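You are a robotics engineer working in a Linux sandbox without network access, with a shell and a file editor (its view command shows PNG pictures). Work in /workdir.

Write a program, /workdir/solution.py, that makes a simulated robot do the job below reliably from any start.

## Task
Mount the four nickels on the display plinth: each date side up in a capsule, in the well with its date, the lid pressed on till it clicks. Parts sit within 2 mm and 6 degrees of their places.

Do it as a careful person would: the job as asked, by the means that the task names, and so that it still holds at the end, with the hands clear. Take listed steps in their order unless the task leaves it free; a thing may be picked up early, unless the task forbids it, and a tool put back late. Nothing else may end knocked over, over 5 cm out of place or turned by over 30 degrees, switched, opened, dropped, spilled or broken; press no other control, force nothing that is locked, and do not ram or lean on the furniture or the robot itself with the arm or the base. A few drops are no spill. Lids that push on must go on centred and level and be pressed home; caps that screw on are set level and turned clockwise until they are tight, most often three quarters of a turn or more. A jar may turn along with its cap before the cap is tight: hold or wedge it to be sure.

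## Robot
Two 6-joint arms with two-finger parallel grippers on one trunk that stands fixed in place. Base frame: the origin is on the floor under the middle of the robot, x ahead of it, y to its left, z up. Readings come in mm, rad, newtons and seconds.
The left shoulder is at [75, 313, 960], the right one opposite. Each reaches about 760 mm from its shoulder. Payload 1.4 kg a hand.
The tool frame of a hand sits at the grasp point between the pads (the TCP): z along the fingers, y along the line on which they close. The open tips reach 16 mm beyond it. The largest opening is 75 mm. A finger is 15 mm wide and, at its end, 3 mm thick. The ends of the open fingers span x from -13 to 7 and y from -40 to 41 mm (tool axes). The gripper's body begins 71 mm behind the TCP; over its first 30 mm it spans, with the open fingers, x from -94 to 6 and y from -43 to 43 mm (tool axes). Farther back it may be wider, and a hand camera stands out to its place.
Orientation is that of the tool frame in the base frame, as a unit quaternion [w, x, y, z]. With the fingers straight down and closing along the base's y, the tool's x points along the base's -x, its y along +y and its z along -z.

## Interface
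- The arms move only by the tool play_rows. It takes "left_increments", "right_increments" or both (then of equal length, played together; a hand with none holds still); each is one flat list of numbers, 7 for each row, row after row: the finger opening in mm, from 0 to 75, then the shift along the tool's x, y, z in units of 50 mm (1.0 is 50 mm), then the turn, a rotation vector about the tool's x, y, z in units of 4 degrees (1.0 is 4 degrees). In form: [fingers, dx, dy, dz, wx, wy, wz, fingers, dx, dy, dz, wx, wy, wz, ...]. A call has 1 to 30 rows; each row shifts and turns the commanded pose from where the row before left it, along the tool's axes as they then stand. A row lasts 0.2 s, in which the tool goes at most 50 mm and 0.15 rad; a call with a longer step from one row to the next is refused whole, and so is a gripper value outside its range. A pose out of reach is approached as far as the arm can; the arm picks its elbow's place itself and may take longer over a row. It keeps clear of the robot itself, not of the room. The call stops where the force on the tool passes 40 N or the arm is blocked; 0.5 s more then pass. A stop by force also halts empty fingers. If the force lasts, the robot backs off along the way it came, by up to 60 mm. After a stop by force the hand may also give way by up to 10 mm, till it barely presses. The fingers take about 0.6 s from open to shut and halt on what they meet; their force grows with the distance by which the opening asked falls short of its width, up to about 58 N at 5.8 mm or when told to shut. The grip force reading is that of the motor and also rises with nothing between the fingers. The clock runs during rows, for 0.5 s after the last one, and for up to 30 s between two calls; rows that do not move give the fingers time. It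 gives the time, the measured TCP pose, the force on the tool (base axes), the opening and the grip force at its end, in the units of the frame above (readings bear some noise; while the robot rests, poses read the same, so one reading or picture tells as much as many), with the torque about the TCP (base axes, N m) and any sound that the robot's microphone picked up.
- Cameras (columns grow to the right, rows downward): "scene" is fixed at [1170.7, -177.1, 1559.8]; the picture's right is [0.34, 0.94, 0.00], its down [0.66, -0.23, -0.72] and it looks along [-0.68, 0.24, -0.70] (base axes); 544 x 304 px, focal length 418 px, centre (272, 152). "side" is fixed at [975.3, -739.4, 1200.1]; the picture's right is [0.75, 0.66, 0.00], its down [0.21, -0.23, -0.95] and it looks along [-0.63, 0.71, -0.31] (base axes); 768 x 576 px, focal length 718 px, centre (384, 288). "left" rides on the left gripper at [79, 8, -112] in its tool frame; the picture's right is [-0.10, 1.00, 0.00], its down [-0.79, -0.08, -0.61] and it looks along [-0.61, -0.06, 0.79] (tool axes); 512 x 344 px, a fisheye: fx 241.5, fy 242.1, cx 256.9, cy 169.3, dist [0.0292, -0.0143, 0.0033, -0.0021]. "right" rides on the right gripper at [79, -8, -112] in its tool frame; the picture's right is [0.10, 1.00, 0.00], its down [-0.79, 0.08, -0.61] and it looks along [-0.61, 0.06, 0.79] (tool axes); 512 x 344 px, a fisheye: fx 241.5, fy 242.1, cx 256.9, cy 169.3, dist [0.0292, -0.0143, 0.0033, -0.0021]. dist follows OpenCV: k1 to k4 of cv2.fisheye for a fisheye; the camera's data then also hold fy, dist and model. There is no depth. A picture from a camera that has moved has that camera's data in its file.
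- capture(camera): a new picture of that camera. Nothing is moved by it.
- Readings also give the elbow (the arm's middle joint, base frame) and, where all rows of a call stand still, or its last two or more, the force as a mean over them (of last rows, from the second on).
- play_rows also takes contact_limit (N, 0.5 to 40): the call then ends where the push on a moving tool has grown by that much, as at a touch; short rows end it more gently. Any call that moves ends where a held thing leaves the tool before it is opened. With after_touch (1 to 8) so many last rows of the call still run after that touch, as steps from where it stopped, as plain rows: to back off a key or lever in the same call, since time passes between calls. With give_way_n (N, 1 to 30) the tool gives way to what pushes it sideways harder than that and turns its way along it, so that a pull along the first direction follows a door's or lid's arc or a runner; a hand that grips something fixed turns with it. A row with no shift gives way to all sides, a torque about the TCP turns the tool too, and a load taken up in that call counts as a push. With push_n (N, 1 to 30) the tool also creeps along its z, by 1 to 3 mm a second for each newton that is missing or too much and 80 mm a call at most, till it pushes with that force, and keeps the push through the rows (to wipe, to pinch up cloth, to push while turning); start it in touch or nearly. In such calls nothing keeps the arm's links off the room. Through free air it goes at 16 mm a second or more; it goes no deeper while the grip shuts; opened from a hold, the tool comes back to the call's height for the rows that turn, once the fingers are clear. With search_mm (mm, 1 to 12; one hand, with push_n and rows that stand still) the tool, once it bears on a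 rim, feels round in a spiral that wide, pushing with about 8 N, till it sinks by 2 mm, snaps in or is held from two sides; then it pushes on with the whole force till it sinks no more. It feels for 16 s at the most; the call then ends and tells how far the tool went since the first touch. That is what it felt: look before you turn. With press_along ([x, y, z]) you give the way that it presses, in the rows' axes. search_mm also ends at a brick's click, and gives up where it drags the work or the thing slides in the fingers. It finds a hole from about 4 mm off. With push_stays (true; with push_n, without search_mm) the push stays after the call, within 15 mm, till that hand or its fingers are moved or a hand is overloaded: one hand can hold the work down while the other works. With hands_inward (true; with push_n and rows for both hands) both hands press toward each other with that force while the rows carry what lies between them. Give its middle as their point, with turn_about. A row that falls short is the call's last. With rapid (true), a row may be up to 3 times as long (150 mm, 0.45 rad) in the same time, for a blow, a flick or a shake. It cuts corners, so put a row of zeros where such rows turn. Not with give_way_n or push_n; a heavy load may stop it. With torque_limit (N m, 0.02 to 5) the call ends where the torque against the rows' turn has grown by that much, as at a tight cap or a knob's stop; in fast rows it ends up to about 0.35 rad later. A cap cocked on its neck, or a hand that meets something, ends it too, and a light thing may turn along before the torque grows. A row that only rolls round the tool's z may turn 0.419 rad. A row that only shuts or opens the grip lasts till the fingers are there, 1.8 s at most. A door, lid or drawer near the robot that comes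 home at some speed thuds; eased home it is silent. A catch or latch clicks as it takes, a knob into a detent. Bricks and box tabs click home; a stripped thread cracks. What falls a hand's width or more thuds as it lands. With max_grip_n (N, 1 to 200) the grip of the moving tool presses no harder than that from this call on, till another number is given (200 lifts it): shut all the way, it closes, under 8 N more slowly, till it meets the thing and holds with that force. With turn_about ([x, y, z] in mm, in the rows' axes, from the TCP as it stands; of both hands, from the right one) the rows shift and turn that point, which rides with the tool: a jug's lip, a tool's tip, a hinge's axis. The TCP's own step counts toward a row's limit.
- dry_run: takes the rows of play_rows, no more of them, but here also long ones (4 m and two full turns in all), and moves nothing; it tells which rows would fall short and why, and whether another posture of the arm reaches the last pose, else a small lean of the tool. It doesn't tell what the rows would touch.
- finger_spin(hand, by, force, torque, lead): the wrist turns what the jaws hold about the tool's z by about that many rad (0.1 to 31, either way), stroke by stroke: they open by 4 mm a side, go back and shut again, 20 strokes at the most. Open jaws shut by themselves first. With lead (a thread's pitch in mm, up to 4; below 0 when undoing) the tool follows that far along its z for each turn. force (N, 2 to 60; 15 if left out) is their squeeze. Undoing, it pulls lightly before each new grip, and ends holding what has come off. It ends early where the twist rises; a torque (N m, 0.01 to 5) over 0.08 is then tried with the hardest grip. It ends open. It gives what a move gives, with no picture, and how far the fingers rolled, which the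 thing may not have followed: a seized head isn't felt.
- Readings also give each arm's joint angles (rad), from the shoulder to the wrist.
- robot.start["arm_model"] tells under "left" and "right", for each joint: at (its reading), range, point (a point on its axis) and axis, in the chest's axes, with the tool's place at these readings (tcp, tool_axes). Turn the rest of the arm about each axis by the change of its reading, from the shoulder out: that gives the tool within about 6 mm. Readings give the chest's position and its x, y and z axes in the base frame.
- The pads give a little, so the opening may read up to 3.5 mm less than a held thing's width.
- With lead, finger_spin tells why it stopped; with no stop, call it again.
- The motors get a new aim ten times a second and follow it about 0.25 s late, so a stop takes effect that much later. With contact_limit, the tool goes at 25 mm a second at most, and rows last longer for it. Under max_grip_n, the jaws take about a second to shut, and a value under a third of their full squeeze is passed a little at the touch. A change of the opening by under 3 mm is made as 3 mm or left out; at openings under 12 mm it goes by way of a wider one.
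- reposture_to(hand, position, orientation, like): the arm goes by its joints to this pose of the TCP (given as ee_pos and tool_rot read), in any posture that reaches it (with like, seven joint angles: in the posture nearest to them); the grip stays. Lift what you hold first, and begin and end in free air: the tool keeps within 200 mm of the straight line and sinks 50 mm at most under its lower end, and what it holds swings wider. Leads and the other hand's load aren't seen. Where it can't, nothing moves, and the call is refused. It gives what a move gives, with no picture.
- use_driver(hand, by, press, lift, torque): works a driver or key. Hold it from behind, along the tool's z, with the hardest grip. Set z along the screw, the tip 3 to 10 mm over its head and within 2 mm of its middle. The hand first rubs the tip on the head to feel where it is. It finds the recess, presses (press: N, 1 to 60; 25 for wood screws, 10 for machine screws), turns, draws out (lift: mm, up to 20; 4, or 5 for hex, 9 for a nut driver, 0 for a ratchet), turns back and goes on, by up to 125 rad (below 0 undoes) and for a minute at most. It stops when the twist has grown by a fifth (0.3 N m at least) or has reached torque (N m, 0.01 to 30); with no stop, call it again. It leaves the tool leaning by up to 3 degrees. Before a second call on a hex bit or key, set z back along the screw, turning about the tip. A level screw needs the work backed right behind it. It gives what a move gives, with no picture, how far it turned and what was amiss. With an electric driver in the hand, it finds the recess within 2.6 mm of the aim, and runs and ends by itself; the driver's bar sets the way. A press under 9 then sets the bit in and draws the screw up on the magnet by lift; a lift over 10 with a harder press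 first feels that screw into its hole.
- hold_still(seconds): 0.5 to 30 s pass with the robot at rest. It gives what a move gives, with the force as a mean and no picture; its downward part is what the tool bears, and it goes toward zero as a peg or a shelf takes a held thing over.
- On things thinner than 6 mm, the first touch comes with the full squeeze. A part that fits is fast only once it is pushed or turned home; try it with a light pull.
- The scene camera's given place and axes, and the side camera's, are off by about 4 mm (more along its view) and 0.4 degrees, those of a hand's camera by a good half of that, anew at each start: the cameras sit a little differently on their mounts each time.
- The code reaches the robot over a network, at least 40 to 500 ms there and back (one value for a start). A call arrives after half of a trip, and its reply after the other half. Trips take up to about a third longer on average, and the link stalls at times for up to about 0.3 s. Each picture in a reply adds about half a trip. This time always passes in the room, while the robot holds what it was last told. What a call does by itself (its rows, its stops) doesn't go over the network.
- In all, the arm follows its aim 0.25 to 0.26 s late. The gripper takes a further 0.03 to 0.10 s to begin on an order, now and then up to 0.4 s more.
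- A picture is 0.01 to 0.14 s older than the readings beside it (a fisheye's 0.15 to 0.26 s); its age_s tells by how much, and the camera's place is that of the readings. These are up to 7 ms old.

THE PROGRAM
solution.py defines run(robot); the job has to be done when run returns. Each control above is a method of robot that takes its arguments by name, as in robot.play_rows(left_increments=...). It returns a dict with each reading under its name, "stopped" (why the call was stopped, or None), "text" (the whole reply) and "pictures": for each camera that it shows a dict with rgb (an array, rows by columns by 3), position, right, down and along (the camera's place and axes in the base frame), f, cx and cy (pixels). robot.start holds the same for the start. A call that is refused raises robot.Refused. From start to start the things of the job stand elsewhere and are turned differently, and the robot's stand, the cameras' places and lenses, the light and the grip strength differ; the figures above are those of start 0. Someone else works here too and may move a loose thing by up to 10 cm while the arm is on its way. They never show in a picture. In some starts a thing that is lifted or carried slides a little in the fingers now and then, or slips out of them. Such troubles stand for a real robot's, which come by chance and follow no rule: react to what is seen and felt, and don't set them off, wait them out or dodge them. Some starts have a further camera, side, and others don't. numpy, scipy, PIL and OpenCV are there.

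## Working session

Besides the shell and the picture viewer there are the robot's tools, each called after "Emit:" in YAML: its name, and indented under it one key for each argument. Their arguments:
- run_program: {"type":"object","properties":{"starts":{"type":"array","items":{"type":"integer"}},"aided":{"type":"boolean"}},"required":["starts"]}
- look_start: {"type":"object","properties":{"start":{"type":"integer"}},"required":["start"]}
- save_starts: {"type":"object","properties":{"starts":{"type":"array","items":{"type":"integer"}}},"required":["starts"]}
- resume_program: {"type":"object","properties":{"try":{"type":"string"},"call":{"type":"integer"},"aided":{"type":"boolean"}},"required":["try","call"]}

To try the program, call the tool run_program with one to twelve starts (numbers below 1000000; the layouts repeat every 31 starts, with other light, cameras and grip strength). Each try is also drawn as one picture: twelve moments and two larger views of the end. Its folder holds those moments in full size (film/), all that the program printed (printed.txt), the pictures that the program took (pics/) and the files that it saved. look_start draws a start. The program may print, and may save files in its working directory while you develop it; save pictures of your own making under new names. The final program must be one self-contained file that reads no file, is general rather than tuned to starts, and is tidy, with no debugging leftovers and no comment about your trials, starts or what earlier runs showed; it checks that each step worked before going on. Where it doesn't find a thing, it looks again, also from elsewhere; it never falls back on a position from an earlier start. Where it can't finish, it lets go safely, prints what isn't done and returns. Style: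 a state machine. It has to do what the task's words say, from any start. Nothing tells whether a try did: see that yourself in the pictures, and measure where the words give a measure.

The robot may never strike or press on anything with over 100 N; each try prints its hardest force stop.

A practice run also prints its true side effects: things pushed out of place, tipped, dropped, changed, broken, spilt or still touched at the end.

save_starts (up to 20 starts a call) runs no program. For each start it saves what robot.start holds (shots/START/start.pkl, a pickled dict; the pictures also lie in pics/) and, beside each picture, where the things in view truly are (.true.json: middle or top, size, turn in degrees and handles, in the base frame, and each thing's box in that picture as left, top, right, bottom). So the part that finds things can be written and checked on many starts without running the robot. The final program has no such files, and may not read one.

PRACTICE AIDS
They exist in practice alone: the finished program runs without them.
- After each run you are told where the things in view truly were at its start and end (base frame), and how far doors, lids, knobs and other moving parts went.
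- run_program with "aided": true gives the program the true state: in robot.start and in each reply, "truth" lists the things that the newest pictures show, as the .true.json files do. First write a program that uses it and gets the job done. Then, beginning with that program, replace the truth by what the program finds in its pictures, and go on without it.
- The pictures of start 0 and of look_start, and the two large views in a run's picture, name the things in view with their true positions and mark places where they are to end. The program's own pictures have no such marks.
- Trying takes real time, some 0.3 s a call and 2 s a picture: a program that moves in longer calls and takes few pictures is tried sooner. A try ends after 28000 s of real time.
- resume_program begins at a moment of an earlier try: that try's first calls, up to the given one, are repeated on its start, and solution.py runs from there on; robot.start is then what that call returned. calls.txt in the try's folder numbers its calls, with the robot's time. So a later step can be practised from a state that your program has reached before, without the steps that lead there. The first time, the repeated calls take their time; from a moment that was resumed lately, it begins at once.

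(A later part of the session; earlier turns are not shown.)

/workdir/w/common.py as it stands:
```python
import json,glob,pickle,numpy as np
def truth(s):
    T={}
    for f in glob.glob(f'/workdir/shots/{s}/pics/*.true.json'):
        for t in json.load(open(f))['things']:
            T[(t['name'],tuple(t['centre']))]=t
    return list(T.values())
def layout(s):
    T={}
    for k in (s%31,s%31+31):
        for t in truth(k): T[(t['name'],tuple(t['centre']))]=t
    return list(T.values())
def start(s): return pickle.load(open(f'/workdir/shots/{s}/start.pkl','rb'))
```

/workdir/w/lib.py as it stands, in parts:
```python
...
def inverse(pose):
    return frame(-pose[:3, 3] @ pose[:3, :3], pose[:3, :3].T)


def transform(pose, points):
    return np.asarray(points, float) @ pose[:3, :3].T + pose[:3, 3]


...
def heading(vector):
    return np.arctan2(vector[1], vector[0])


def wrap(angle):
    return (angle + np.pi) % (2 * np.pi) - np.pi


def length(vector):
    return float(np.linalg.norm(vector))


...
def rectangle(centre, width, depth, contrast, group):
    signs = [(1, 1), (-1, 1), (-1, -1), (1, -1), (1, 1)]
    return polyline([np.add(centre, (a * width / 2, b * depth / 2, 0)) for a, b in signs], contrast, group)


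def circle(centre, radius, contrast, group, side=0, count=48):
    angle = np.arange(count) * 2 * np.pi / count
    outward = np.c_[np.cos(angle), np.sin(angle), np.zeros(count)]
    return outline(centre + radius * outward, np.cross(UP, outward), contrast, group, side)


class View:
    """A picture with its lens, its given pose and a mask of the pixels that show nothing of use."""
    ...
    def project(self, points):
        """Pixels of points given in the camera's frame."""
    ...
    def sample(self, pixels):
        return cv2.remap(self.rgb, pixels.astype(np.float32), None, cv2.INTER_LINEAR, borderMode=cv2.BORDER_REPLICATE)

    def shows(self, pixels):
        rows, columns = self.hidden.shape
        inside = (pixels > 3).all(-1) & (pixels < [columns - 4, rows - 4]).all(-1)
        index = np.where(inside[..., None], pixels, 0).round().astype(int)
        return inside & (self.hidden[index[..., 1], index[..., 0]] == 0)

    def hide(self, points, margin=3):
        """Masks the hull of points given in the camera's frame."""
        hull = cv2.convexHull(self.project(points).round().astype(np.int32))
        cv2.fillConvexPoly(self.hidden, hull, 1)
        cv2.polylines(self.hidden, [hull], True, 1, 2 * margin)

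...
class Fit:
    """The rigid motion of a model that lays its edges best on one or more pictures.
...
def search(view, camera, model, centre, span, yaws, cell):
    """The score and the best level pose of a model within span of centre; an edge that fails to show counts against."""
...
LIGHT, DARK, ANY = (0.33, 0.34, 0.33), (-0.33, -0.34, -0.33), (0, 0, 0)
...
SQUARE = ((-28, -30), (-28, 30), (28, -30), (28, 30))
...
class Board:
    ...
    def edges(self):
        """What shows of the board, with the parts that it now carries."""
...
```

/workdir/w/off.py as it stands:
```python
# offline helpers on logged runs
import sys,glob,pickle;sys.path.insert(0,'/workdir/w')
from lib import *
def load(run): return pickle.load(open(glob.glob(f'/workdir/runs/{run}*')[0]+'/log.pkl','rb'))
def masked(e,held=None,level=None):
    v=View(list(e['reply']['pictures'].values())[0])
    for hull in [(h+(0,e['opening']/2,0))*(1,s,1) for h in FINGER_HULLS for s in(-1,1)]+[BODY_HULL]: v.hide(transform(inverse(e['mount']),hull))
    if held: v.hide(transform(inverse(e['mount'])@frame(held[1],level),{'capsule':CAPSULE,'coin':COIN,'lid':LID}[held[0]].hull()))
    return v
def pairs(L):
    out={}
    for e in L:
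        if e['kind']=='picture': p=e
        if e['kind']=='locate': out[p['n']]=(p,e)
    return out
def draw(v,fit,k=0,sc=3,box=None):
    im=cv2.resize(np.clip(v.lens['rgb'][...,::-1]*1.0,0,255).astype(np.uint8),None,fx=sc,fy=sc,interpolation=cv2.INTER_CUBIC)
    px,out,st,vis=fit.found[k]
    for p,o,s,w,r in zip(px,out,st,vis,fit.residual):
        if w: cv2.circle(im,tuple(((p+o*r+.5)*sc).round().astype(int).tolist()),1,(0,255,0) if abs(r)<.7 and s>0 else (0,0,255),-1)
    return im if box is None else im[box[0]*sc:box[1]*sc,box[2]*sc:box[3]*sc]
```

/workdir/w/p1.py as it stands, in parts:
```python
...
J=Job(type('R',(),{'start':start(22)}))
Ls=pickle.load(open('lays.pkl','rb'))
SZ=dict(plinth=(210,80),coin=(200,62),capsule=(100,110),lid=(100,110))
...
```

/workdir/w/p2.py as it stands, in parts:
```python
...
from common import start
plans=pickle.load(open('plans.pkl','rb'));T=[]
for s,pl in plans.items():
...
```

View /workdir/w/m.png

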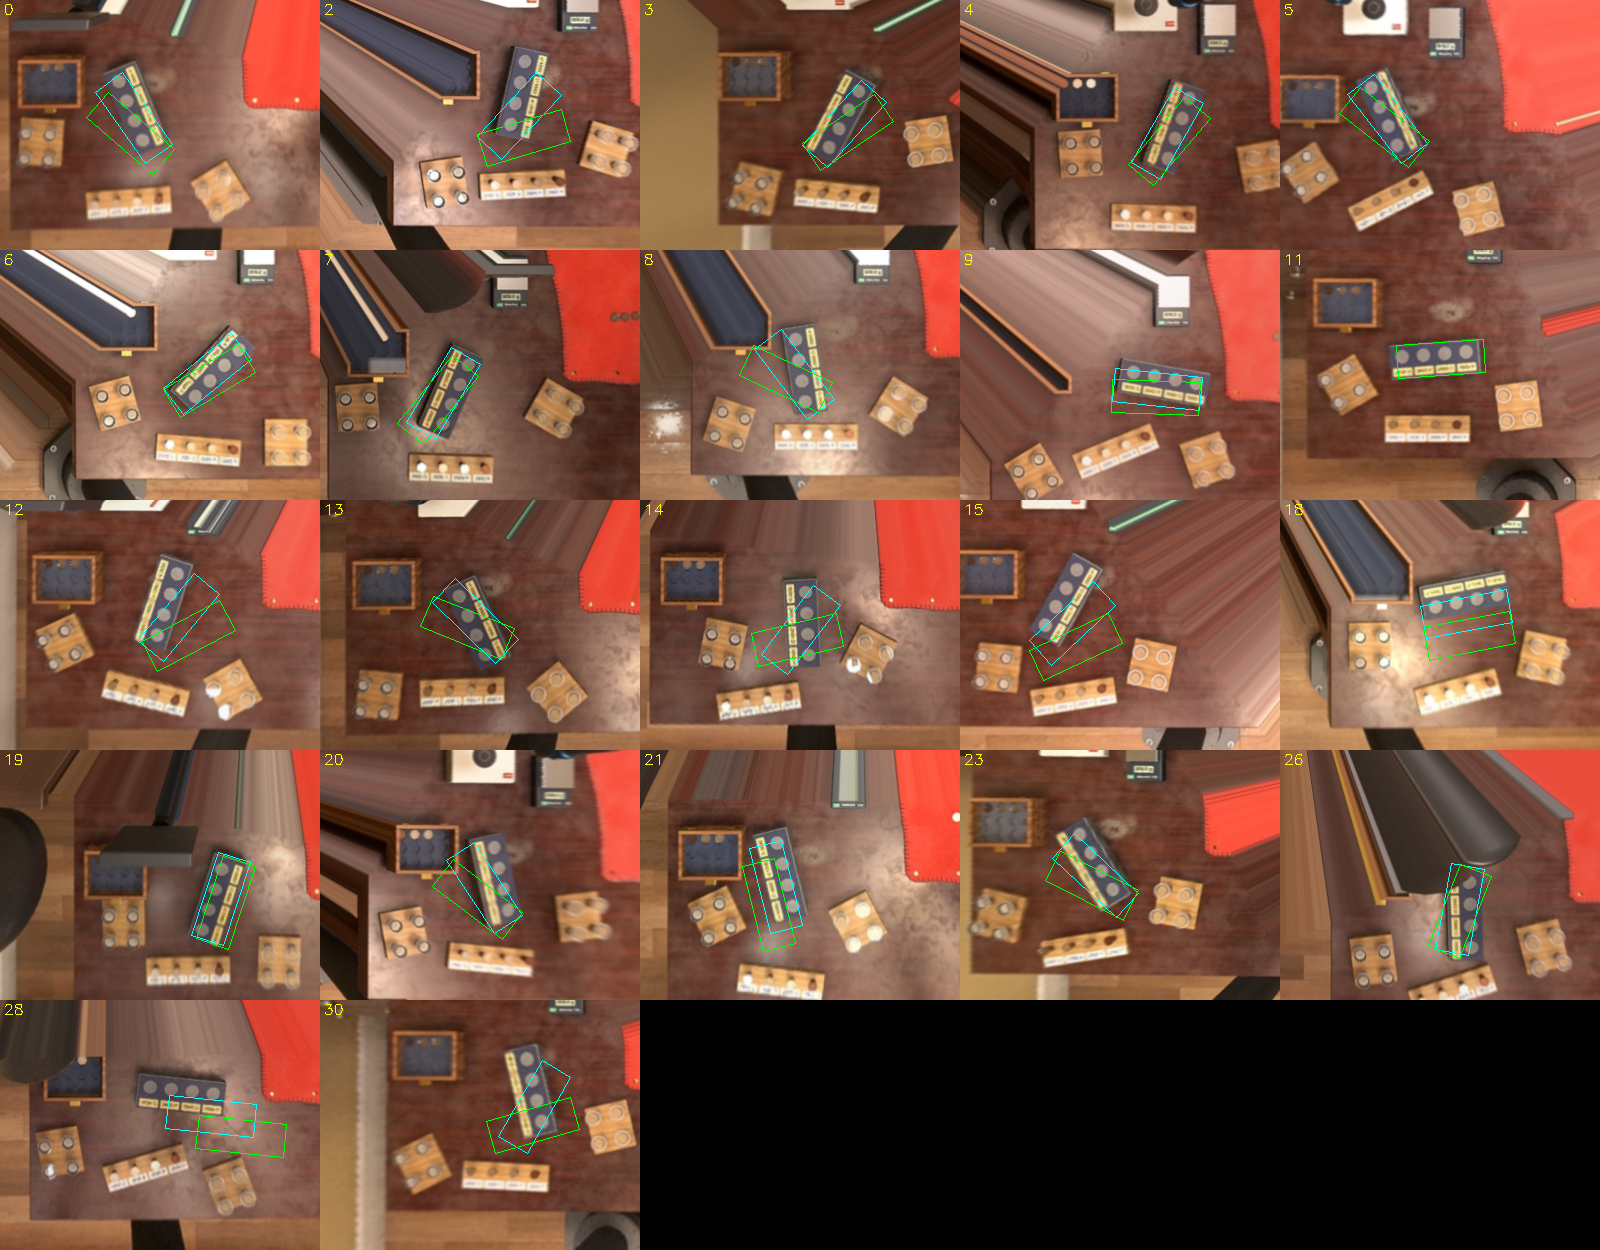

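```bash
cd /workdir/w; cat > p3.py <<'E'
from off import *
from common import start
plans=pickle.load(open('plans.pkl','rb'));T=[]
for s in list(plans)[:20]:
    v=View(start(s if s not in(4,6,7,9) else {4:26,6:28,7:31,9:39}[s])['pictures']['scene']);k=3
    x,y=np.meshgrid(900-np.arange(190)*k,420-np.arange(260)*k,indexing='ij')
    px=v.project(transform(inverse(v.pose),np.stack([x,y,x*0+760],-1)));rgb=v.sample(px)
    g=cv2.GaussianBlur(np.log(rgb+30),(0,0),1.0);e=np.hypot(*np.gradient(g,axis=(0,1))).max(2)
    im=rgb[...,::-1].clip(0,255).astype(np.uint8).copy();sh=v.shows(px);im[~sh]//=3
    im[(e>.06)&sh]=(255,255,0);im[(e>.1)&sh]=(0,255,0)
    cv2.putText(im,str(s),(3,14),0,.5,(0,255,255));T.append(im)
while len(T)%5:T.append(T[0]*0)
cv2.imwrite('m.png',np.vstack([np.hstack(T[i:i+5]) for i in range(0,len(T),5)]))
E
python p3.py && echo ok
```

```text
ok
```

View /workdir/w/m.png

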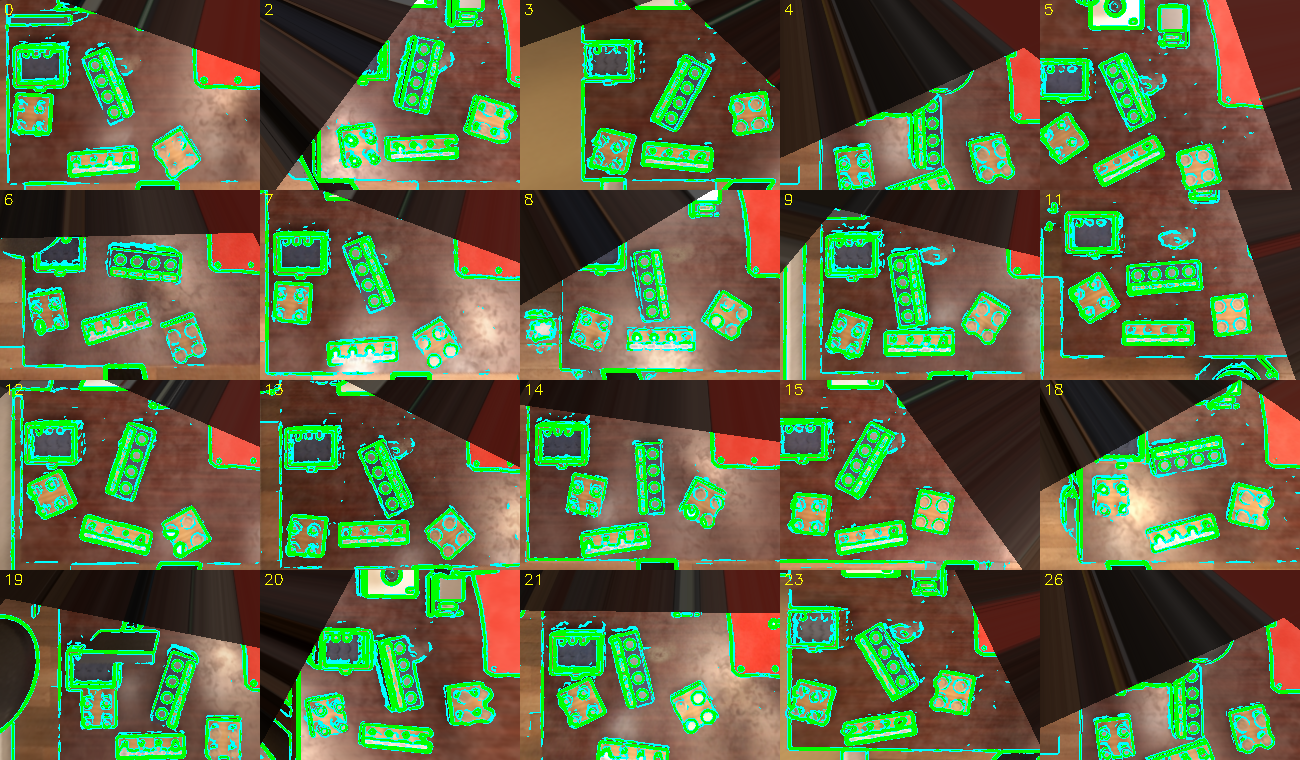

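```bash
cd /workdir/w; cat > s1.py <<'E'
from off import *
from common import start
import time,sys
Ls=pickle.load(open('lays.pkl','rb'))
def one(s):
    v=View(start(s)['pictures']['scene']);o=f'{s:2}';t=time.time()
    for n in('plinth','coin','capsule','lid'):
        B=Board(n);sc,T=search(v,v.pose,B.edges(),(520,0,760),450,np.radians(np.arange(0,360 if n in('plinth','coin') else 180,4)),3.5)
        f=Fit([(v,B.edges(),inverse(v.pose)@T)],[5,5,1e-3,1e-5,1e-5,.05],(4,3,2,2));T=T@f.motion;x,y,a=Ls[s%31][n];d=heading(T[:,0])-a
        d=wrap(d) if n in('plinth','coin') else wrap(2*d)/2
        w,h=B.size;v.hide(transform(inverse(v.pose)@T,[(i*w/2,j*h/2,z) for i in(-1,1) for j in(-1,1) for z in(0,20)]))
        s2=search(v,v.pose,B.edges(),(520,0,760),450,np.radians(np.arange(0,180,4)),3.5)[0]
        o+=f' | {n[:3]} {sc:.2f}/{s2:.2f} {f.share:.2f} e{np.hypot(T[0,3]-x,T[1,3]-y):4.0f} {np.degrees(d):4.0f}'
    return o
from multiprocessing import Pool
for o in Pool(2).imap(one,range(40)):print(o)
E
time python s1.py
```

```text
 0 | pli 0.55/0.14 0.98 e   2    1 | coi 0.46/0.16 0.95 e   2    1 | cap 0.14/0.10 0.77 e   4    1 | lid 0.45/0.09 0.91 e   3    0
 1 | pli 0.56/0.10 1.00 e   6    0 | coi 0.47/0.21 1.00 e   5   -0 | cap 0.26/0.05 0.94 e   6   -0 | lid 0.33/0.15 0.82 e   5    1
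 2 | pli 0.56/0.16 1.00 e   8    0 | coi 0.49/0.13 0.94 e   8   -0 | cap 0.21/0.11 0.87 e   8   -0 | lid 0.43/0.08 0.81 e   8   -1
 3 | pli 0.56/0.20 0.95 e  11    0 | coi 0.49/0.09 0.99 e   3    0 | cap 0.15/0.10 0.77 e  16   -0 | lid 0.49/0.06 0.89 e  11    0
 4 | pli 0.54/0.13 0.95 e   6    0 | coi 0.48/0.12 0.95 e   2    0 | cap 0.27/0.07 0.96 e   6   -0 | lid 0.43/0.07 0.93 e   7    0
 5 | pli 0.54/0.13 0.94 e   9    0 | coi 0.48/0.12 0.96 e   8   -0 | cap 0.13/0.07 0.84 e   8   -0 | lid 0.49/0.15 0.95 e   8   -0
 6 | pli 0.60/0.12 0.99 e   7   -0 | coi 0.50/0.19 0.97 e   9    0 | cap 0.26/0.11 0.95 e   8    1 | lid 0.47/0.13 0.89 e   9    0
 7 | pli 0.56/0.11 0.99 e   4   -0 | coi 0.37/0.14 0.97 e   4   -0 | cap 0.19/0.14 0.94 e   4    0 | lid 0.43/0.09 0.92 e   4    0
 8 | pli 0.56/0.07 0.99 e   5   -0 | coi 0.45/0.13 1.00 e   7   -0 | cap 0.26/0.10 0.99 e   7   -0 | lid 0.49/0.09 0.98 e   5   -0
 9 | pli 0.57/0.08 0.99 e   2    0 | coi 0.50/0.10 0.95 e   2    0 | cap 0.24/0.07 0.96 e   3    0 | lid 0.47/0.08 0.89 e   3   -0
10 | pli 0.52/0.08 0.98 e   3   -0 | coi 0.35/0.15 0.91 e   3   -0 | cap 0.23/0.05 0.94 e   3   -0 | lid 0.32/0.08 0.78 e   3    0
11 | pli 0.57/0.19 0.98 e   8    0 | coi 0.52/0.12 0.95 e   7    0 | cap 0.15/0.15 0.90 e   8    1 | lid 0.52/0.10 0.94 e   7    0
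12 | pli 0.54/0.22 0.93 e   8   -0 | coi 0.50/0.14 0.93 e   1    0 | cap 0.21/0.04 0.88 e   1   -1 | lid 0.41/0.10 0.80 e   7    0
13 | pli 0.56/0.16 0.97 e  16   -0 | coi 0.51/0.16 0.98 e  16    0 | cap 0.13/0.08 0.82 e  18    1 | lid 0.46/0.11 0.94 e  15    0
14 | pli 0.53/0.10 0.96 e   6   -0 | coi 0.43/0.12 0.97 e  10   -1 | cap 0.26/0.02 0.92 e   1   -2 | lid 0.40/0.06 0.81 e  10   -1
15 | pli 0.58/0.15 0.99 e   4   -1 | coi 0.51/0.18 0.96 e   5    0 | cap 0.14/0.07 0.86 e   5   -0 | lid 0.48/0.14 0.87 e   4   -1
16 | pli 0.52/0.08 0.88 e  13    1 | coi 0.39/0.12 0.96 e  15    1 | cap 0.17/0.09 0.93 e  10    0 | lid 0.44/0.07 0.89 e   1    0
17 | pli 0.54/0.11 0.97 e  12    1 | coi 0.44/0.11 0.94 e   1    1 | cap 0.23/0.10 0.92 e  13    1 | lid 0.39/0.06 0.81 e  13    0
18 | pli 0.57/0.10 1.00 e   5   -0 | coi 0.41/0.13 0.96 e   5    0 | cap 0.16/0.08 0.85 e   2   -1 | lid 0.47/0.09 0.91 e   6    0
19 | pli 0.50/0.17 0.99 e   4    0 | coi 0.46/0.11 0.97 e  10   -1 | cap 0.12/0.10 0.76 e   7   -0 | lid 0.42/0.12 0.84 e   5   -0
20 | pli 0.50/0.15 0.92 e   9   -0 | coi 0.47/0.13 0.96 e  10   -0 | cap 0.25/0.06 0.91 e   8   -1 | lid 0.37/0.08 0.86 e  13    0
21 | pli 0.55/0.12 0.95 e   7   -0 | coi 0.43/0.14 0.88 e  10   -0 | cap 0.18/0.04 0.86 e   9   -0 | lid 0.46/0.07 0.82 e   0    2
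22 | pli 0.55/0.15 0.97 e   3    0 | coi 0.49/0.17 0.95 e   2    0 | cap 0.30/0.07 0.94 e   3    0 | lid 0.44/0.12 0.86 e   4   -1
23 | pli 0.53/0.19 0.90 e   9    0 | coi 0.47/0.16 0.96 e   4   -1 | cap 0.14/0.12 0.76 e  12   -0 | lid 0.51/0.13 0.90 e   0   -0
24 | pli 0.59/0.20 0.99 e   8   -0 | coi 0.50/0.22 0.96 e  10   -0 | cap 0.17/0.09 0.84 e  12   -0 | lid 0.50/0.09 0.78 e   8    1
25 | pli 0.58/0.08 1.00 e   8   -0 | coi 0.41/0.24 0.94 e   6    0 | cap 0.19/0.07 0.90 e   8    1 | lid 0.34/0.12 0.77 e   7    0
26 | pli 0.44/0.12 0.85 e   5   -0 | coi 0.42/0.12 0.87 e   5   -1 | cap 0.22/0.08 0.93 e   3    0 | lid 0.43/0.09 0.82 e   8    0
27 | pli 0.53/0.18 0.92 e   3   -0 | coi 0.46/0.11 0.96 e   2    0 | cap 0.16/0.10 0.87 e   3    1 | lid 0.43/0.06 0.84 e   3    0
28 | pli 0.53/0.09 0.99 e  16    0 | coi 0.44/0.13 0.99 e  20    1 | cap 0.17/0.05 0.87 e  17   -0 | lid 0.39/0.07 0.94 e  22    0
29 | pli 0.52/0.06 0.98 e   7   -0 | coi 0.36/0.17 0.97 e   4   -1 | cap 0.28/0.08 0.93 e   6   -0 | lid 0.46/0.09 0.95 e   9    0
30 | pli 0.51/0.20 0.88 e   8   -1 | coi 0.48/0.17 0.88 e   2   -1 | cap 0.16/0.12 0.84 e  12    0 | lid 0.50/0.13 0.92 e   1   -1
31 | pli 0.57/0.07 0.98 e   0    1 | coi 0.38/0.21 0.91 e   1    0 | cap 0.14/0.04 0.87 e   3   -0 | lid 0.42/0.10 0.81 e   2   -0
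32 | pli 0.55/0.13 0.98 e   6    0 | coi 0.46/0.18 0.96 e   7   -0 | cap 0.28/0.07 1.00 e   7   -0 | lid 0.50/0.15 0.95 e   7    0
33 | pli 0.54/0.18 0.89 e   8   -0 | coi 0.52/0.23 0.92 e   7   -0 | cap 0.17/0.11 0.88 e   8   -1 | lid 0.48/0.11 0.90 e   6   -1
34 | pli 0.56/0.09 0.98 e  10   -0 | coi 0.40/0.18 0.94 e  13    0 | cap 0.19/0.08 0.89 e   8   -1 | lid 0.45/0.07 0.91 e  14   -0
35 | pli 0.49/0.14 0.92 e   8    0 | coi 0.46/0.09 0.98 e   6   -0 | cap 0.13/0.05 0.80 e   8   -1 | lid 0.41/0.05 0.97 e   8    0
36 | pli 0.55/0.16 0.98 e   8    0 | coi 0.50/0.15 0.88 e   9   -0 | cap 0.15/0.06 0.87 e   7   -0 | lid 0.45/0.11 0.88 e  11   -1
37 | pli 0.52/0.20 0.92 e   1   -0 | coi 0.50/0.12 0.97 e   1    0 | cap 0.27/0.10 0.95 e   1    0 | lid 0.42/0.09 0.89 e   1   -0
38 | pli 0.53/0.19 0.94 e   7   -0 | coi 0.48/0.15 1.00 e   9    0 | cap 0.11/0.11 0.86 e 470  -34 | lid 0.22/0.12 0.73 e 456   34
39 | pli 0.57/0.19 0.98 e   0   -0 | coi 0.49/0.15 0.94 e   2    0 | cap 0.15/0.09 0.86 e   0   -0 | lid 0.47/0.07 0.85 e   1    0
real	0m48.471s
user	1m29.627s
sys	0m3.211s
```

```bash
cd /workdir/w; cat > s1.py <<'E'
from off import *
from common import start
import time,sys
Ls=pickle.load(open('lays.pkl','rb'))
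def one(s):
  o=f'{s:2}'
  for cam in ('scene','side'):
    if cam not in start(s)['pictures']: continue
    v=View(start(s)['pictures'][cam]);t=time.time();o+=' '+cam[:2]
    for n in('plinth','coin','capsule','lid'):
        B=Board(n);B.parts=[];sc,T=search(v,v.pose,B.edges(),(520,0,760),450,np.radians(np.arange(0,360 if n in('plinth','coin') else 180,4)),3.5)
        f=Fit([(v,B.edges(),inverse(v.pose)@T)],[5,5,1e-3,1e-5,1e-5,.05],(4,3,2,2));T=T@f.motion
        m=n if n in('plinth','coin') else min(('capsule','lid'),key=lambda k:length(np.array(Ls[s%31][k][:2])-T[:2,3]));x,y,a=Ls[s%31][m];d=heading(T[:,0])-a
        d=wrap(d) if n in('plinth','coin') else wrap(2*d)/2
        ring=np.vstack([circle((*q,22.5),12.6,ANY,0)[:,:3] for q in SQUARE]);g=v.sample(v.project(transform(inverse(v.pose)@T,ring))[None])[0].sum(1)
        bg=v.sample(v.project(transform(inverse(v.pose)@T,rectangle((0,0,8),90,100,ANY,0)[:,:3]))[None])[0].sum(1)
        w,h=B.size;v.hide(transform(inverse(v.pose)@T,[(i*w/2,j*h/2,z) for i in(-1,1) for j in(-1,1) for z in(0,20)]))
        e=np.hypot(T[0,3]-x,T[1,3]-y)
        o+=f'|{m[:1]} {sc:.2f}'+(f' !{e:.0f} {np.degrees(d):.0f}' if e>25 or abs(d)>.06 else '')+(f' d{np.median(g)/np.median(bg):.2f}' if n in('capsule','lid') else '')
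    o+=' next %.2f'%search(v,v.pose,B.edges(),(520,0,760),450,np.radians(np.arange(0,180,4)),3.5)[0]
  return o
from multiprocessing import Pool
for o in Pool(2).imap(one,range(40)):print(o)
E
time python s1.py
```

```text
 0 sc|p 0.55|c 0.46|l 0.50 d1.01|c 0.36 d0.89 next 0.25 si|p 0.42|c 0.48|l 0.39 d0.92|c 0.27 d0.53 next 0.26
 1 sc|p 0.56|c 0.47|c 0.44 d0.65|l 0.28 !199 12 d0.98 next 0.26 si|p 0.47|c 0.51|l 0.46 d0.93|c 0.36 d0.56 next 0.14
 2 sc|p 0.56|c 0.49|l 0.46 d0.93|c 0.23 d0.65 next 0.21 si|p 0.50|c 0.53|c 0.51 d0.41|l 0.40 d0.90 next 0.22
 3 sc|p 0.56|c 0.49|l 0.52 d0.97|c 0.34 d0.87 next 0.13 si|p 0.44|c 0.52|c 0.40 d0.43|l 0.36 d0.90 next 0.20
 4 sc|p 0.54|c 0.48|l 0.46 d1.03|c 0.42 d0.73 next 0.18 si|p 0.33|c 0.40|c 0.33 d0.55|l 0.23 d0.97 next 0.16
 5 sc|p 0.54|c 0.48|l 0.49 d1.06|c 0.36 d0.94 next 0.21 si|p 0.52|c 0.51|l 0.53 d0.92|c 0.38 d0.63 next 0.23
 6 sc|p 0.60|c 0.50|l 0.51 d0.99|c 0.43 d0.63 next 0.22 si|p 0.59|c 0.56|l 0.58 d0.84|c 0.38 d0.64 next 0.16
 7 sc|p 0.56|c 0.37|l 0.50 d0.92|c 0.34 d0.59 next 0.21 si|p 0.47|c 0.49|c 0.39 d0.30|l 0.34 d0.91 next 0.13
 8 sc|p 0.56|c 0.45|l 0.50 d1.03|c 0.47 d0.78 next 0.20 si|p 0.44|c 0.35|l 0.45 d0.90|c 0.40 d0.44 next 0.19
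 9 sc|p 0.57|c 0.50|l 0.50 d1.02|c 0.48 d0.75 next 0.18 si|p 0.37 !26 -1|c 0.50|c 0.49 d0.42|l 0.43 !29 -0 d0.87 next 0.14
10 sc|p 0.52|c 0.35|c 0.43 d0.78|l 0.28 d1.08 next 0.18 si|p 0.50|c 0.42|l 0.47 d0.92|c 0.33 d0.49 next 0.22
11 sc|p 0.57|c 0.52|l 0.55 d0.98|c 0.43 d0.93 next 0.20 si|p 0.51|c 0.53|l 0.43 d0.90|c 0.43 d0.41 next 0.19
12 sc|p 0.54|c 0.50|c 0.43 d0.82|l 0.39 d1.04 next 0.23 si|p 0.41|c 0.49|c 0.45 d0.45|l 0.30 !11 -89 d1.02 next 0.16
13 sc|p 0.56|c 0.51|l 0.49 d0.99|c 0.34 d0.86 next 0.25 si|p 0.52|c 0.54|c 0.43 d0.34|l 0.40 d0.94 next 0.23
14 sc|p 0.53|c 0.43|c 0.43 d0.66|l 0.35 d1.04 next 0.26 si|p 0.41|c 0.52|c 0.49 d0.42|l 0.38 d0.95 next 0.19
15 sc|p 0.58|c 0.51|l 0.49 d1.01|c 0.40 d0.90 next 0.24 si|p 0.52|c 0.54|c 0.42 d0.36|l 0.38 d0.98 next 0.22
16 sc|p 0.52|c 0.39|l 0.47 d0.98|c 0.39 d0.78 next 0.19 si|p 0.51|c 0.43|l 0.50 d0.88|c 0.31 d0.45 next 0.25
17 sc|p 0.54|c 0.44|c 0.45 d0.76|l 0.45 d0.96 next 0.18 si|p 0.47|c 0.45|c 0.40 d0.40|l 0.37 d0.89 next 0.15
18 sc|p 0.57|c 0.41|l 0.49 d0.99|c 0.24 d0.87 next 0.22 si|p 0.52|c 0.46|l 0.40 d0.93|c 0.31 d0.57 next 0.19
19 sc|p 0.50|c 0.46|l 0.45 d0.96|c 0.32 d0.96 next 0.26 si|p 0.52|c 0.56|l 0.55 d0.87|c 0.42 d0.53 next 0.31
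20 sc|p 0.50|c 0.47|c 0.38 d0.67|l 0.37 d1.04 next 0.19 si|p 0.48|c 0.44|l 0.47 d0.91|c 0.34 d0.43 next 0.22
21 sc|p 0.55|c 0.43|l 0.41 d1.18|c 0.40 d0.80 next 0.18 si|p 0.52|c 0.45|c 0.44 d0.61|l 0.42 d0.97 next 0.29
22 sc|p 0.55|c 0.49|l 0.45 d0.97|c 0.45 d0.54 next 0.25 si|p 0.53|c 0.51|l 0.55 d0.86|c 0.36 d0.63 next 0.31
23 sc|p 0.53|c 0.47|l 0.53 d0.97|c 0.31 d0.91 next 0.22 si|p 0.51|c 0.53|c 0.48 d0.46|l 0.40 d0.91 next 0.21
24 sc|p 0.59|c 0.50|l 0.52 d1.01|c 0.38 d0.81 next 0.17 si|p 0.48|c 0.40|c 0.41 d0.41|l 0.34 d0.91 next 0.20
25 sc|p 0.58|c 0.41|c 0.40 d0.79|l 0.22 !157 7 d0.93 next 0.22 si|p 0.57|c 0.52|l 0.55 d0.93|c 0.33 d0.59 next 0.28
26 sc|p 0.44|c 0.42|l 0.46 d0.99|c 0.44 d0.72 next 0.19 si|p 0.51|c 0.52|l 0.53 d0.88|c 0.37 d0.43 next 0.13
27 sc|p 0.53|c 0.46|l 0.45 d0.98|c 0.37 d0.76 next 0.16 si|p 0.51|c 0.49|l 0.48 d0.92|c 0.26 d0.64 next 0.26
28 sc|p 0.53|c 0.44|l 0.40 d1.01|c 0.37 d0.82 next 0.22 si|p 0.40|c 0.47|c 0.38 d0.43|l 0.23 d1.05 next 0.18
29 sc|p 0.52|c 0.36|l 0.46 d0.99|c 0.42 d0.61 next 0.21 si|p 0.49|c 0.50|c 0.47 d0.38|l 0.39 d0.97 next 0.20
30 sc|p 0.51|c 0.48|l 0.53 d1.01|c 0.40 d0.94 next 0.22 si|p 0.45|c 0.49|c 0.38 d0.36|l 0.38 d0.91 next 0.24
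31 sc|p 0.57|c 0.38|l 0.40 d1.24|c 0.33 d0.84 next 0.26 si|p 0.46|c 0.45|c 0.45 d0.47|l 0.24 !12 -89 d1.10 next 0.15
32 sc|p 0.55|c 0.46|c 0.52 d0.72|l 0.50 d1.04 next 0.27 si|p 0.49|c 0.50|l 0.47 d0.93|c 0.40 d0.43 next 0.15
33 sc|p 0.54|c 0.52|l 0.50 d1.00|c 0.42 d0.91 next 0.20 si|p 0.54|c 0.54|c 0.44 d0.41|l 0.41 d0.91 next 0.22
34 sc|p 0.56|c 0.40|l 0.47 d1.02|c 0.31 d0.79 next 0.23 si|p 0.55|c 0.47|l 0.52 d0.90|c 0.36 d0.57 next 0.25
35 sc|p 0.49|c 0.46|l 0.44 d1.02|c 0.36 d0.97 next 0.19 si|p 0.51|c 0.43|l 0.52 d0.92|c 0.32 !25 -3 d0.91 next 0.25
36 sc|p 0.55|c 0.50|l 0.45 d1.05|c 0.42 d0.95 next 0.24 si|p 0.53|c 0.51|l 0.57 d0.86|c 0.40 d0.51 next 0.19
37 sc|p 0.52|c 0.50|c 0.45 d0.57|l 0.45 d0.96 next 0.23 si|p 0.34|c 0.39|c 0.35 d0.47|l 0.24 d0.98 next 0.23
38 sc|p 0.53|c 0.48|l 0.52 d0.98|c 0.26 !30 -2 d1.01 next 0.25 si|p 0.54|c 0.55|c 0.50 d0.43|l 0.41 d0.91 next 0.21
39 sc|p 0.57|c 0.49|l 0.49 d1.02|c 0.33 d0.80 next 0.24 si|p 0.40|c 0.51|l 0.46 d0.91|c 0.33 d0.54 next 0.23
real	0m53.628s
user	1m40.716s
sys	0m3.002s
```

```bash
cd /workdir/w; cat > s1.py <<'E'
from off import *
from common import start
import time,sys
Ls=pickle.load(open('lays.pkl','rb'))
def rough(n):
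    B=Board(n)
    if n=='capsule': return np.vstack([B.edges()[B.edges()[:,10]==0]]+[circle((*q,21.5),r,c,g,count=24) for q in SQUARE for r,c,g in((9.3,LIGHT,2),(16,DARK,3))])
    return B.edges()
def one(s):
  o=f'{s:2}'
  for cam in ('scene','side'):
    if cam not in start(s)['pictures']: continue
    v=View(start(s)['pictures'][cam]);t=time.time();o+=' '+cam[:2]
    for n in('plinth','coin','lid','capsule'):
        B=Board(n);sc,T=search(v,v.pose,rough(n),(520,0,760),450,np.radians(np.arange(0,360 if n in('plinth','coin') else 180,4)),3.5)
        f=Fit([(v,B.edges(),inverse(v.pose)@T)],[5,5,1e-3,1e-5,1e-5,.05],(4,3,2,2));T=T@f.motion
        x,y,a=Ls[s%31][n];d=heading(T[:,0])-a
        d=wrap(d) if n in('plinth','coin') else wrap(2*d)/2
        e=np.hypot(T[0,3]-x,T[1,3]-y)
        if n in('lid','capsule'):
          o+=f'|{n[:1]} {sc:.2f}/{search(v,v.pose,rough({"lid":"capsule","capsule":"lid"}[n]),T[:3,3],20,heading(T[:,0])+np.radians([-2,0,2,90]),3.5)[0]:.2f}'+(f' !{e:.0f} {np.degrees(d):.0f}' if e>30 or abs(d)>.06 else '')
        w,h=B.size;v.hide(transform(inverse(v.pose)@T,[(i*w/2,j*h/2,z) for i in(-1,1) for j in(-1,1) for z in(0,20)]),1)
    o+=' n%.2f'%search(v,v.pose,rough(n),(520,0,760),450,np.radians(np.arange(0,180,4)),3.5)[0]
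  return o
from multiprocessing import Pool
r=list(Pool(2).imap(one,range(40)))
print('\n'.join(r))
E
time python s1.py
```

```text
 0 sc|l 0.45/0.10|c 0.19/0.36 n0.09 si|l 0.39/0.08|c 0.27/0.29 n0.05
 1 sc|l 0.36/0.33 !394 -6|c 0.10/0.13 n0.05 si|l 0.47/0.06|c 0.31/0.31 n0.02
 2 sc|l 0.43/0.13|c 0.29/0.16 n0.05 si|l 0.39/0.07|c 0.39/0.38 n0.05
 3 sc|l 0.49/0.07|c 0.18/0.35 n0.04 si|l 0.35/0.06|c 0.42/0.26 n0.06
 4 sc|l 0.43/0.07|c 0.33/0.27 n0.05 si|l 0.24/0.00|c 0.31/0.21 n0.06
 5 sc|l 0.49/0.05|c 0.20/0.38 n0.06 si|l 0.51/0.06|c 0.33/0.36 n0.05
 6 sc|l 0.47/0.10|c 0.37/0.35 n0.06 si|l 0.56/0.16|c 0.28/0.37 n0.07
 7 sc|l 0.43/0.15|c 0.26/0.29 n0.06 si|l 0.32/0.06|c 0.27/0.30 n0.04
 8 sc|l 0.49/0.07|c 0.33/0.30 n0.06 si|l 0.40/0.12|c 0.41/0.17 n0.05
 9 sc|l 0.47/0.06|c 0.33/0.36 n0.10 si|l 0.40/0.11|c 0.44/0.31 n0.05
10 sc|l 0.32/0.03|c 0.29/0.30 n0.06 si|l 0.46/0.09|c 0.30/0.30 n0.06
11 sc|l 0.52/0.12|c 0.19/0.42 n0.10 si|l 0.41/0.08|c 0.33/0.30 n0.04
12 sc|l 0.41/0.03|c 0.26/0.41 n0.06 si|l 0.33/0.41 !415 -4|c 0.04/0.31 !412 3 n0.03
13 sc|l 0.46/0.06|c 0.18/0.34 n0.07 si|l 0.37/0.07|c 0.40/0.26 n0.04
14 sc|l 0.40/0.00|c 0.31/0.35 n0.04 si|l 0.37/0.03|c 0.38/0.35 n0.05
15 sc|l 0.48/0.02|c 0.18/0.42 n0.09 si|l 0.41/0.02|c 0.35/0.30 n0.08
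16 sc|l 0.44/0.07|c 0.20/0.35 n0.04 si|l 0.47/0.10|c 0.22/0.32 n0.07
17 sc|l 0.39/0.12|c 0.28/0.40 n0.06 si|l 0.36/0.10|c 0.41/0.24 n0.05
18 sc|l 0.47/0.07|c 0.22/0.19 n0.05 si|l 0.41/0.13|c 0.28/0.31 n0.08
19 sc|l 0.42/0.08|c 0.15/0.33 n0.12 si|l 0.53/0.11|c 0.31/0.44 n0.07
20 sc|l 0.37/0.01|c 0.32/0.20 n0.05 si|l 0.47/0.07|c 0.36/0.31 n0.07
21 sc|l 0.46/0.07|c 0.24/0.38 n0.07 si|l 0.41/0.07|c 0.32/0.41 n0.06
22 sc|l 0.44/0.06|c 0.37/0.32 n0.08 si|l 0.52/0.09|c 0.30/0.38 n0.07
23 sc|l 0.51/0.11|c 0.18/0.34 n0.06 si|l 0.37/0.38 !423 -3|c 0.09/0.38 !431 3 n0.08
24 sc|l 0.50/0.09|c 0.23/0.40 n0.08 si|l 0.32/0.06|c 0.36/0.32 n0.04
25 sc|l 0.37/0.26 !404 -9|c 0.09/0.08 !561 -76 n0.07 si|l 0.54/0.07|c 0.31/0.40 n0.06
26 sc|l 0.43/0.06|c 0.26/0.40 n0.08 si|l 0.47/0.09|c 0.32/0.35 n0.07
27 sc|l 0.43/0.09|c 0.21/0.36 n0.08 si|l 0.46/0.09|c 0.24/0.29 n0.06
28 sc|l 0.39/0.02|c 0.21/0.33 n0.05 si|l 0.29/0.36 !439 -10|c 0.06/0.11 !659 80 n0.03
29 sc|l 0.46/0.07|c 0.37/0.26 n0.05 si|l 0.36/0.04|c 0.41/0.32 n0.06
30 sc|l 0.50/0.08|c 0.21/0.38 n0.10 si|l 0.35/0.09|c 0.43/0.16 n0.04
31 sc|l 0.42/0.03|c 0.20/0.33 n0.09 si|l 0.38/0.38 !438 -36|c 0.06/0.06 !223 -89 n0.06
32 sc|l 0.50/0.06|c 0.35/0.37 n0.10 si|l 0.49/0.06|c 0.29/0.36 n0.07
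33 sc|l 0.48/0.07|c 0.23/0.42 n0.09 si|l 0.40/0.09|c 0.41/0.31 n0.06
34 sc|l 0.45/0.07|c 0.29/0.18 n0.07 si|l 0.48/0.10|c 0.31/0.34 n0.06
35 sc|l 0.41/0.03|c 0.17/0.33 n0.05 si|l 0.49/0.08|c 0.29/0.31 n0.07
36 sc|l 0.45/0.03|c 0.21/0.41 n0.10 si|l 0.54/0.11|c 0.33/0.36 n0.06
37 sc|l 0.42/0.09|c 0.37/0.30 n0.05 si|l 0.23/0.36 !421 15|c 0.04/0.04 !230 -15 n0.06
38 sc|l 0.47/0.07|c 0.16/0.22 n0.07 si|l 0.41/0.08|c 0.34/0.40 n0.08
39 sc|l 0.47/0.06|c 0.20/0.35 n0.08 si|l 0.44/0.09|c 0.30/0.31 n0.05
real	1m5.512s
user	2m0.808s
sys	0m2.949s
```

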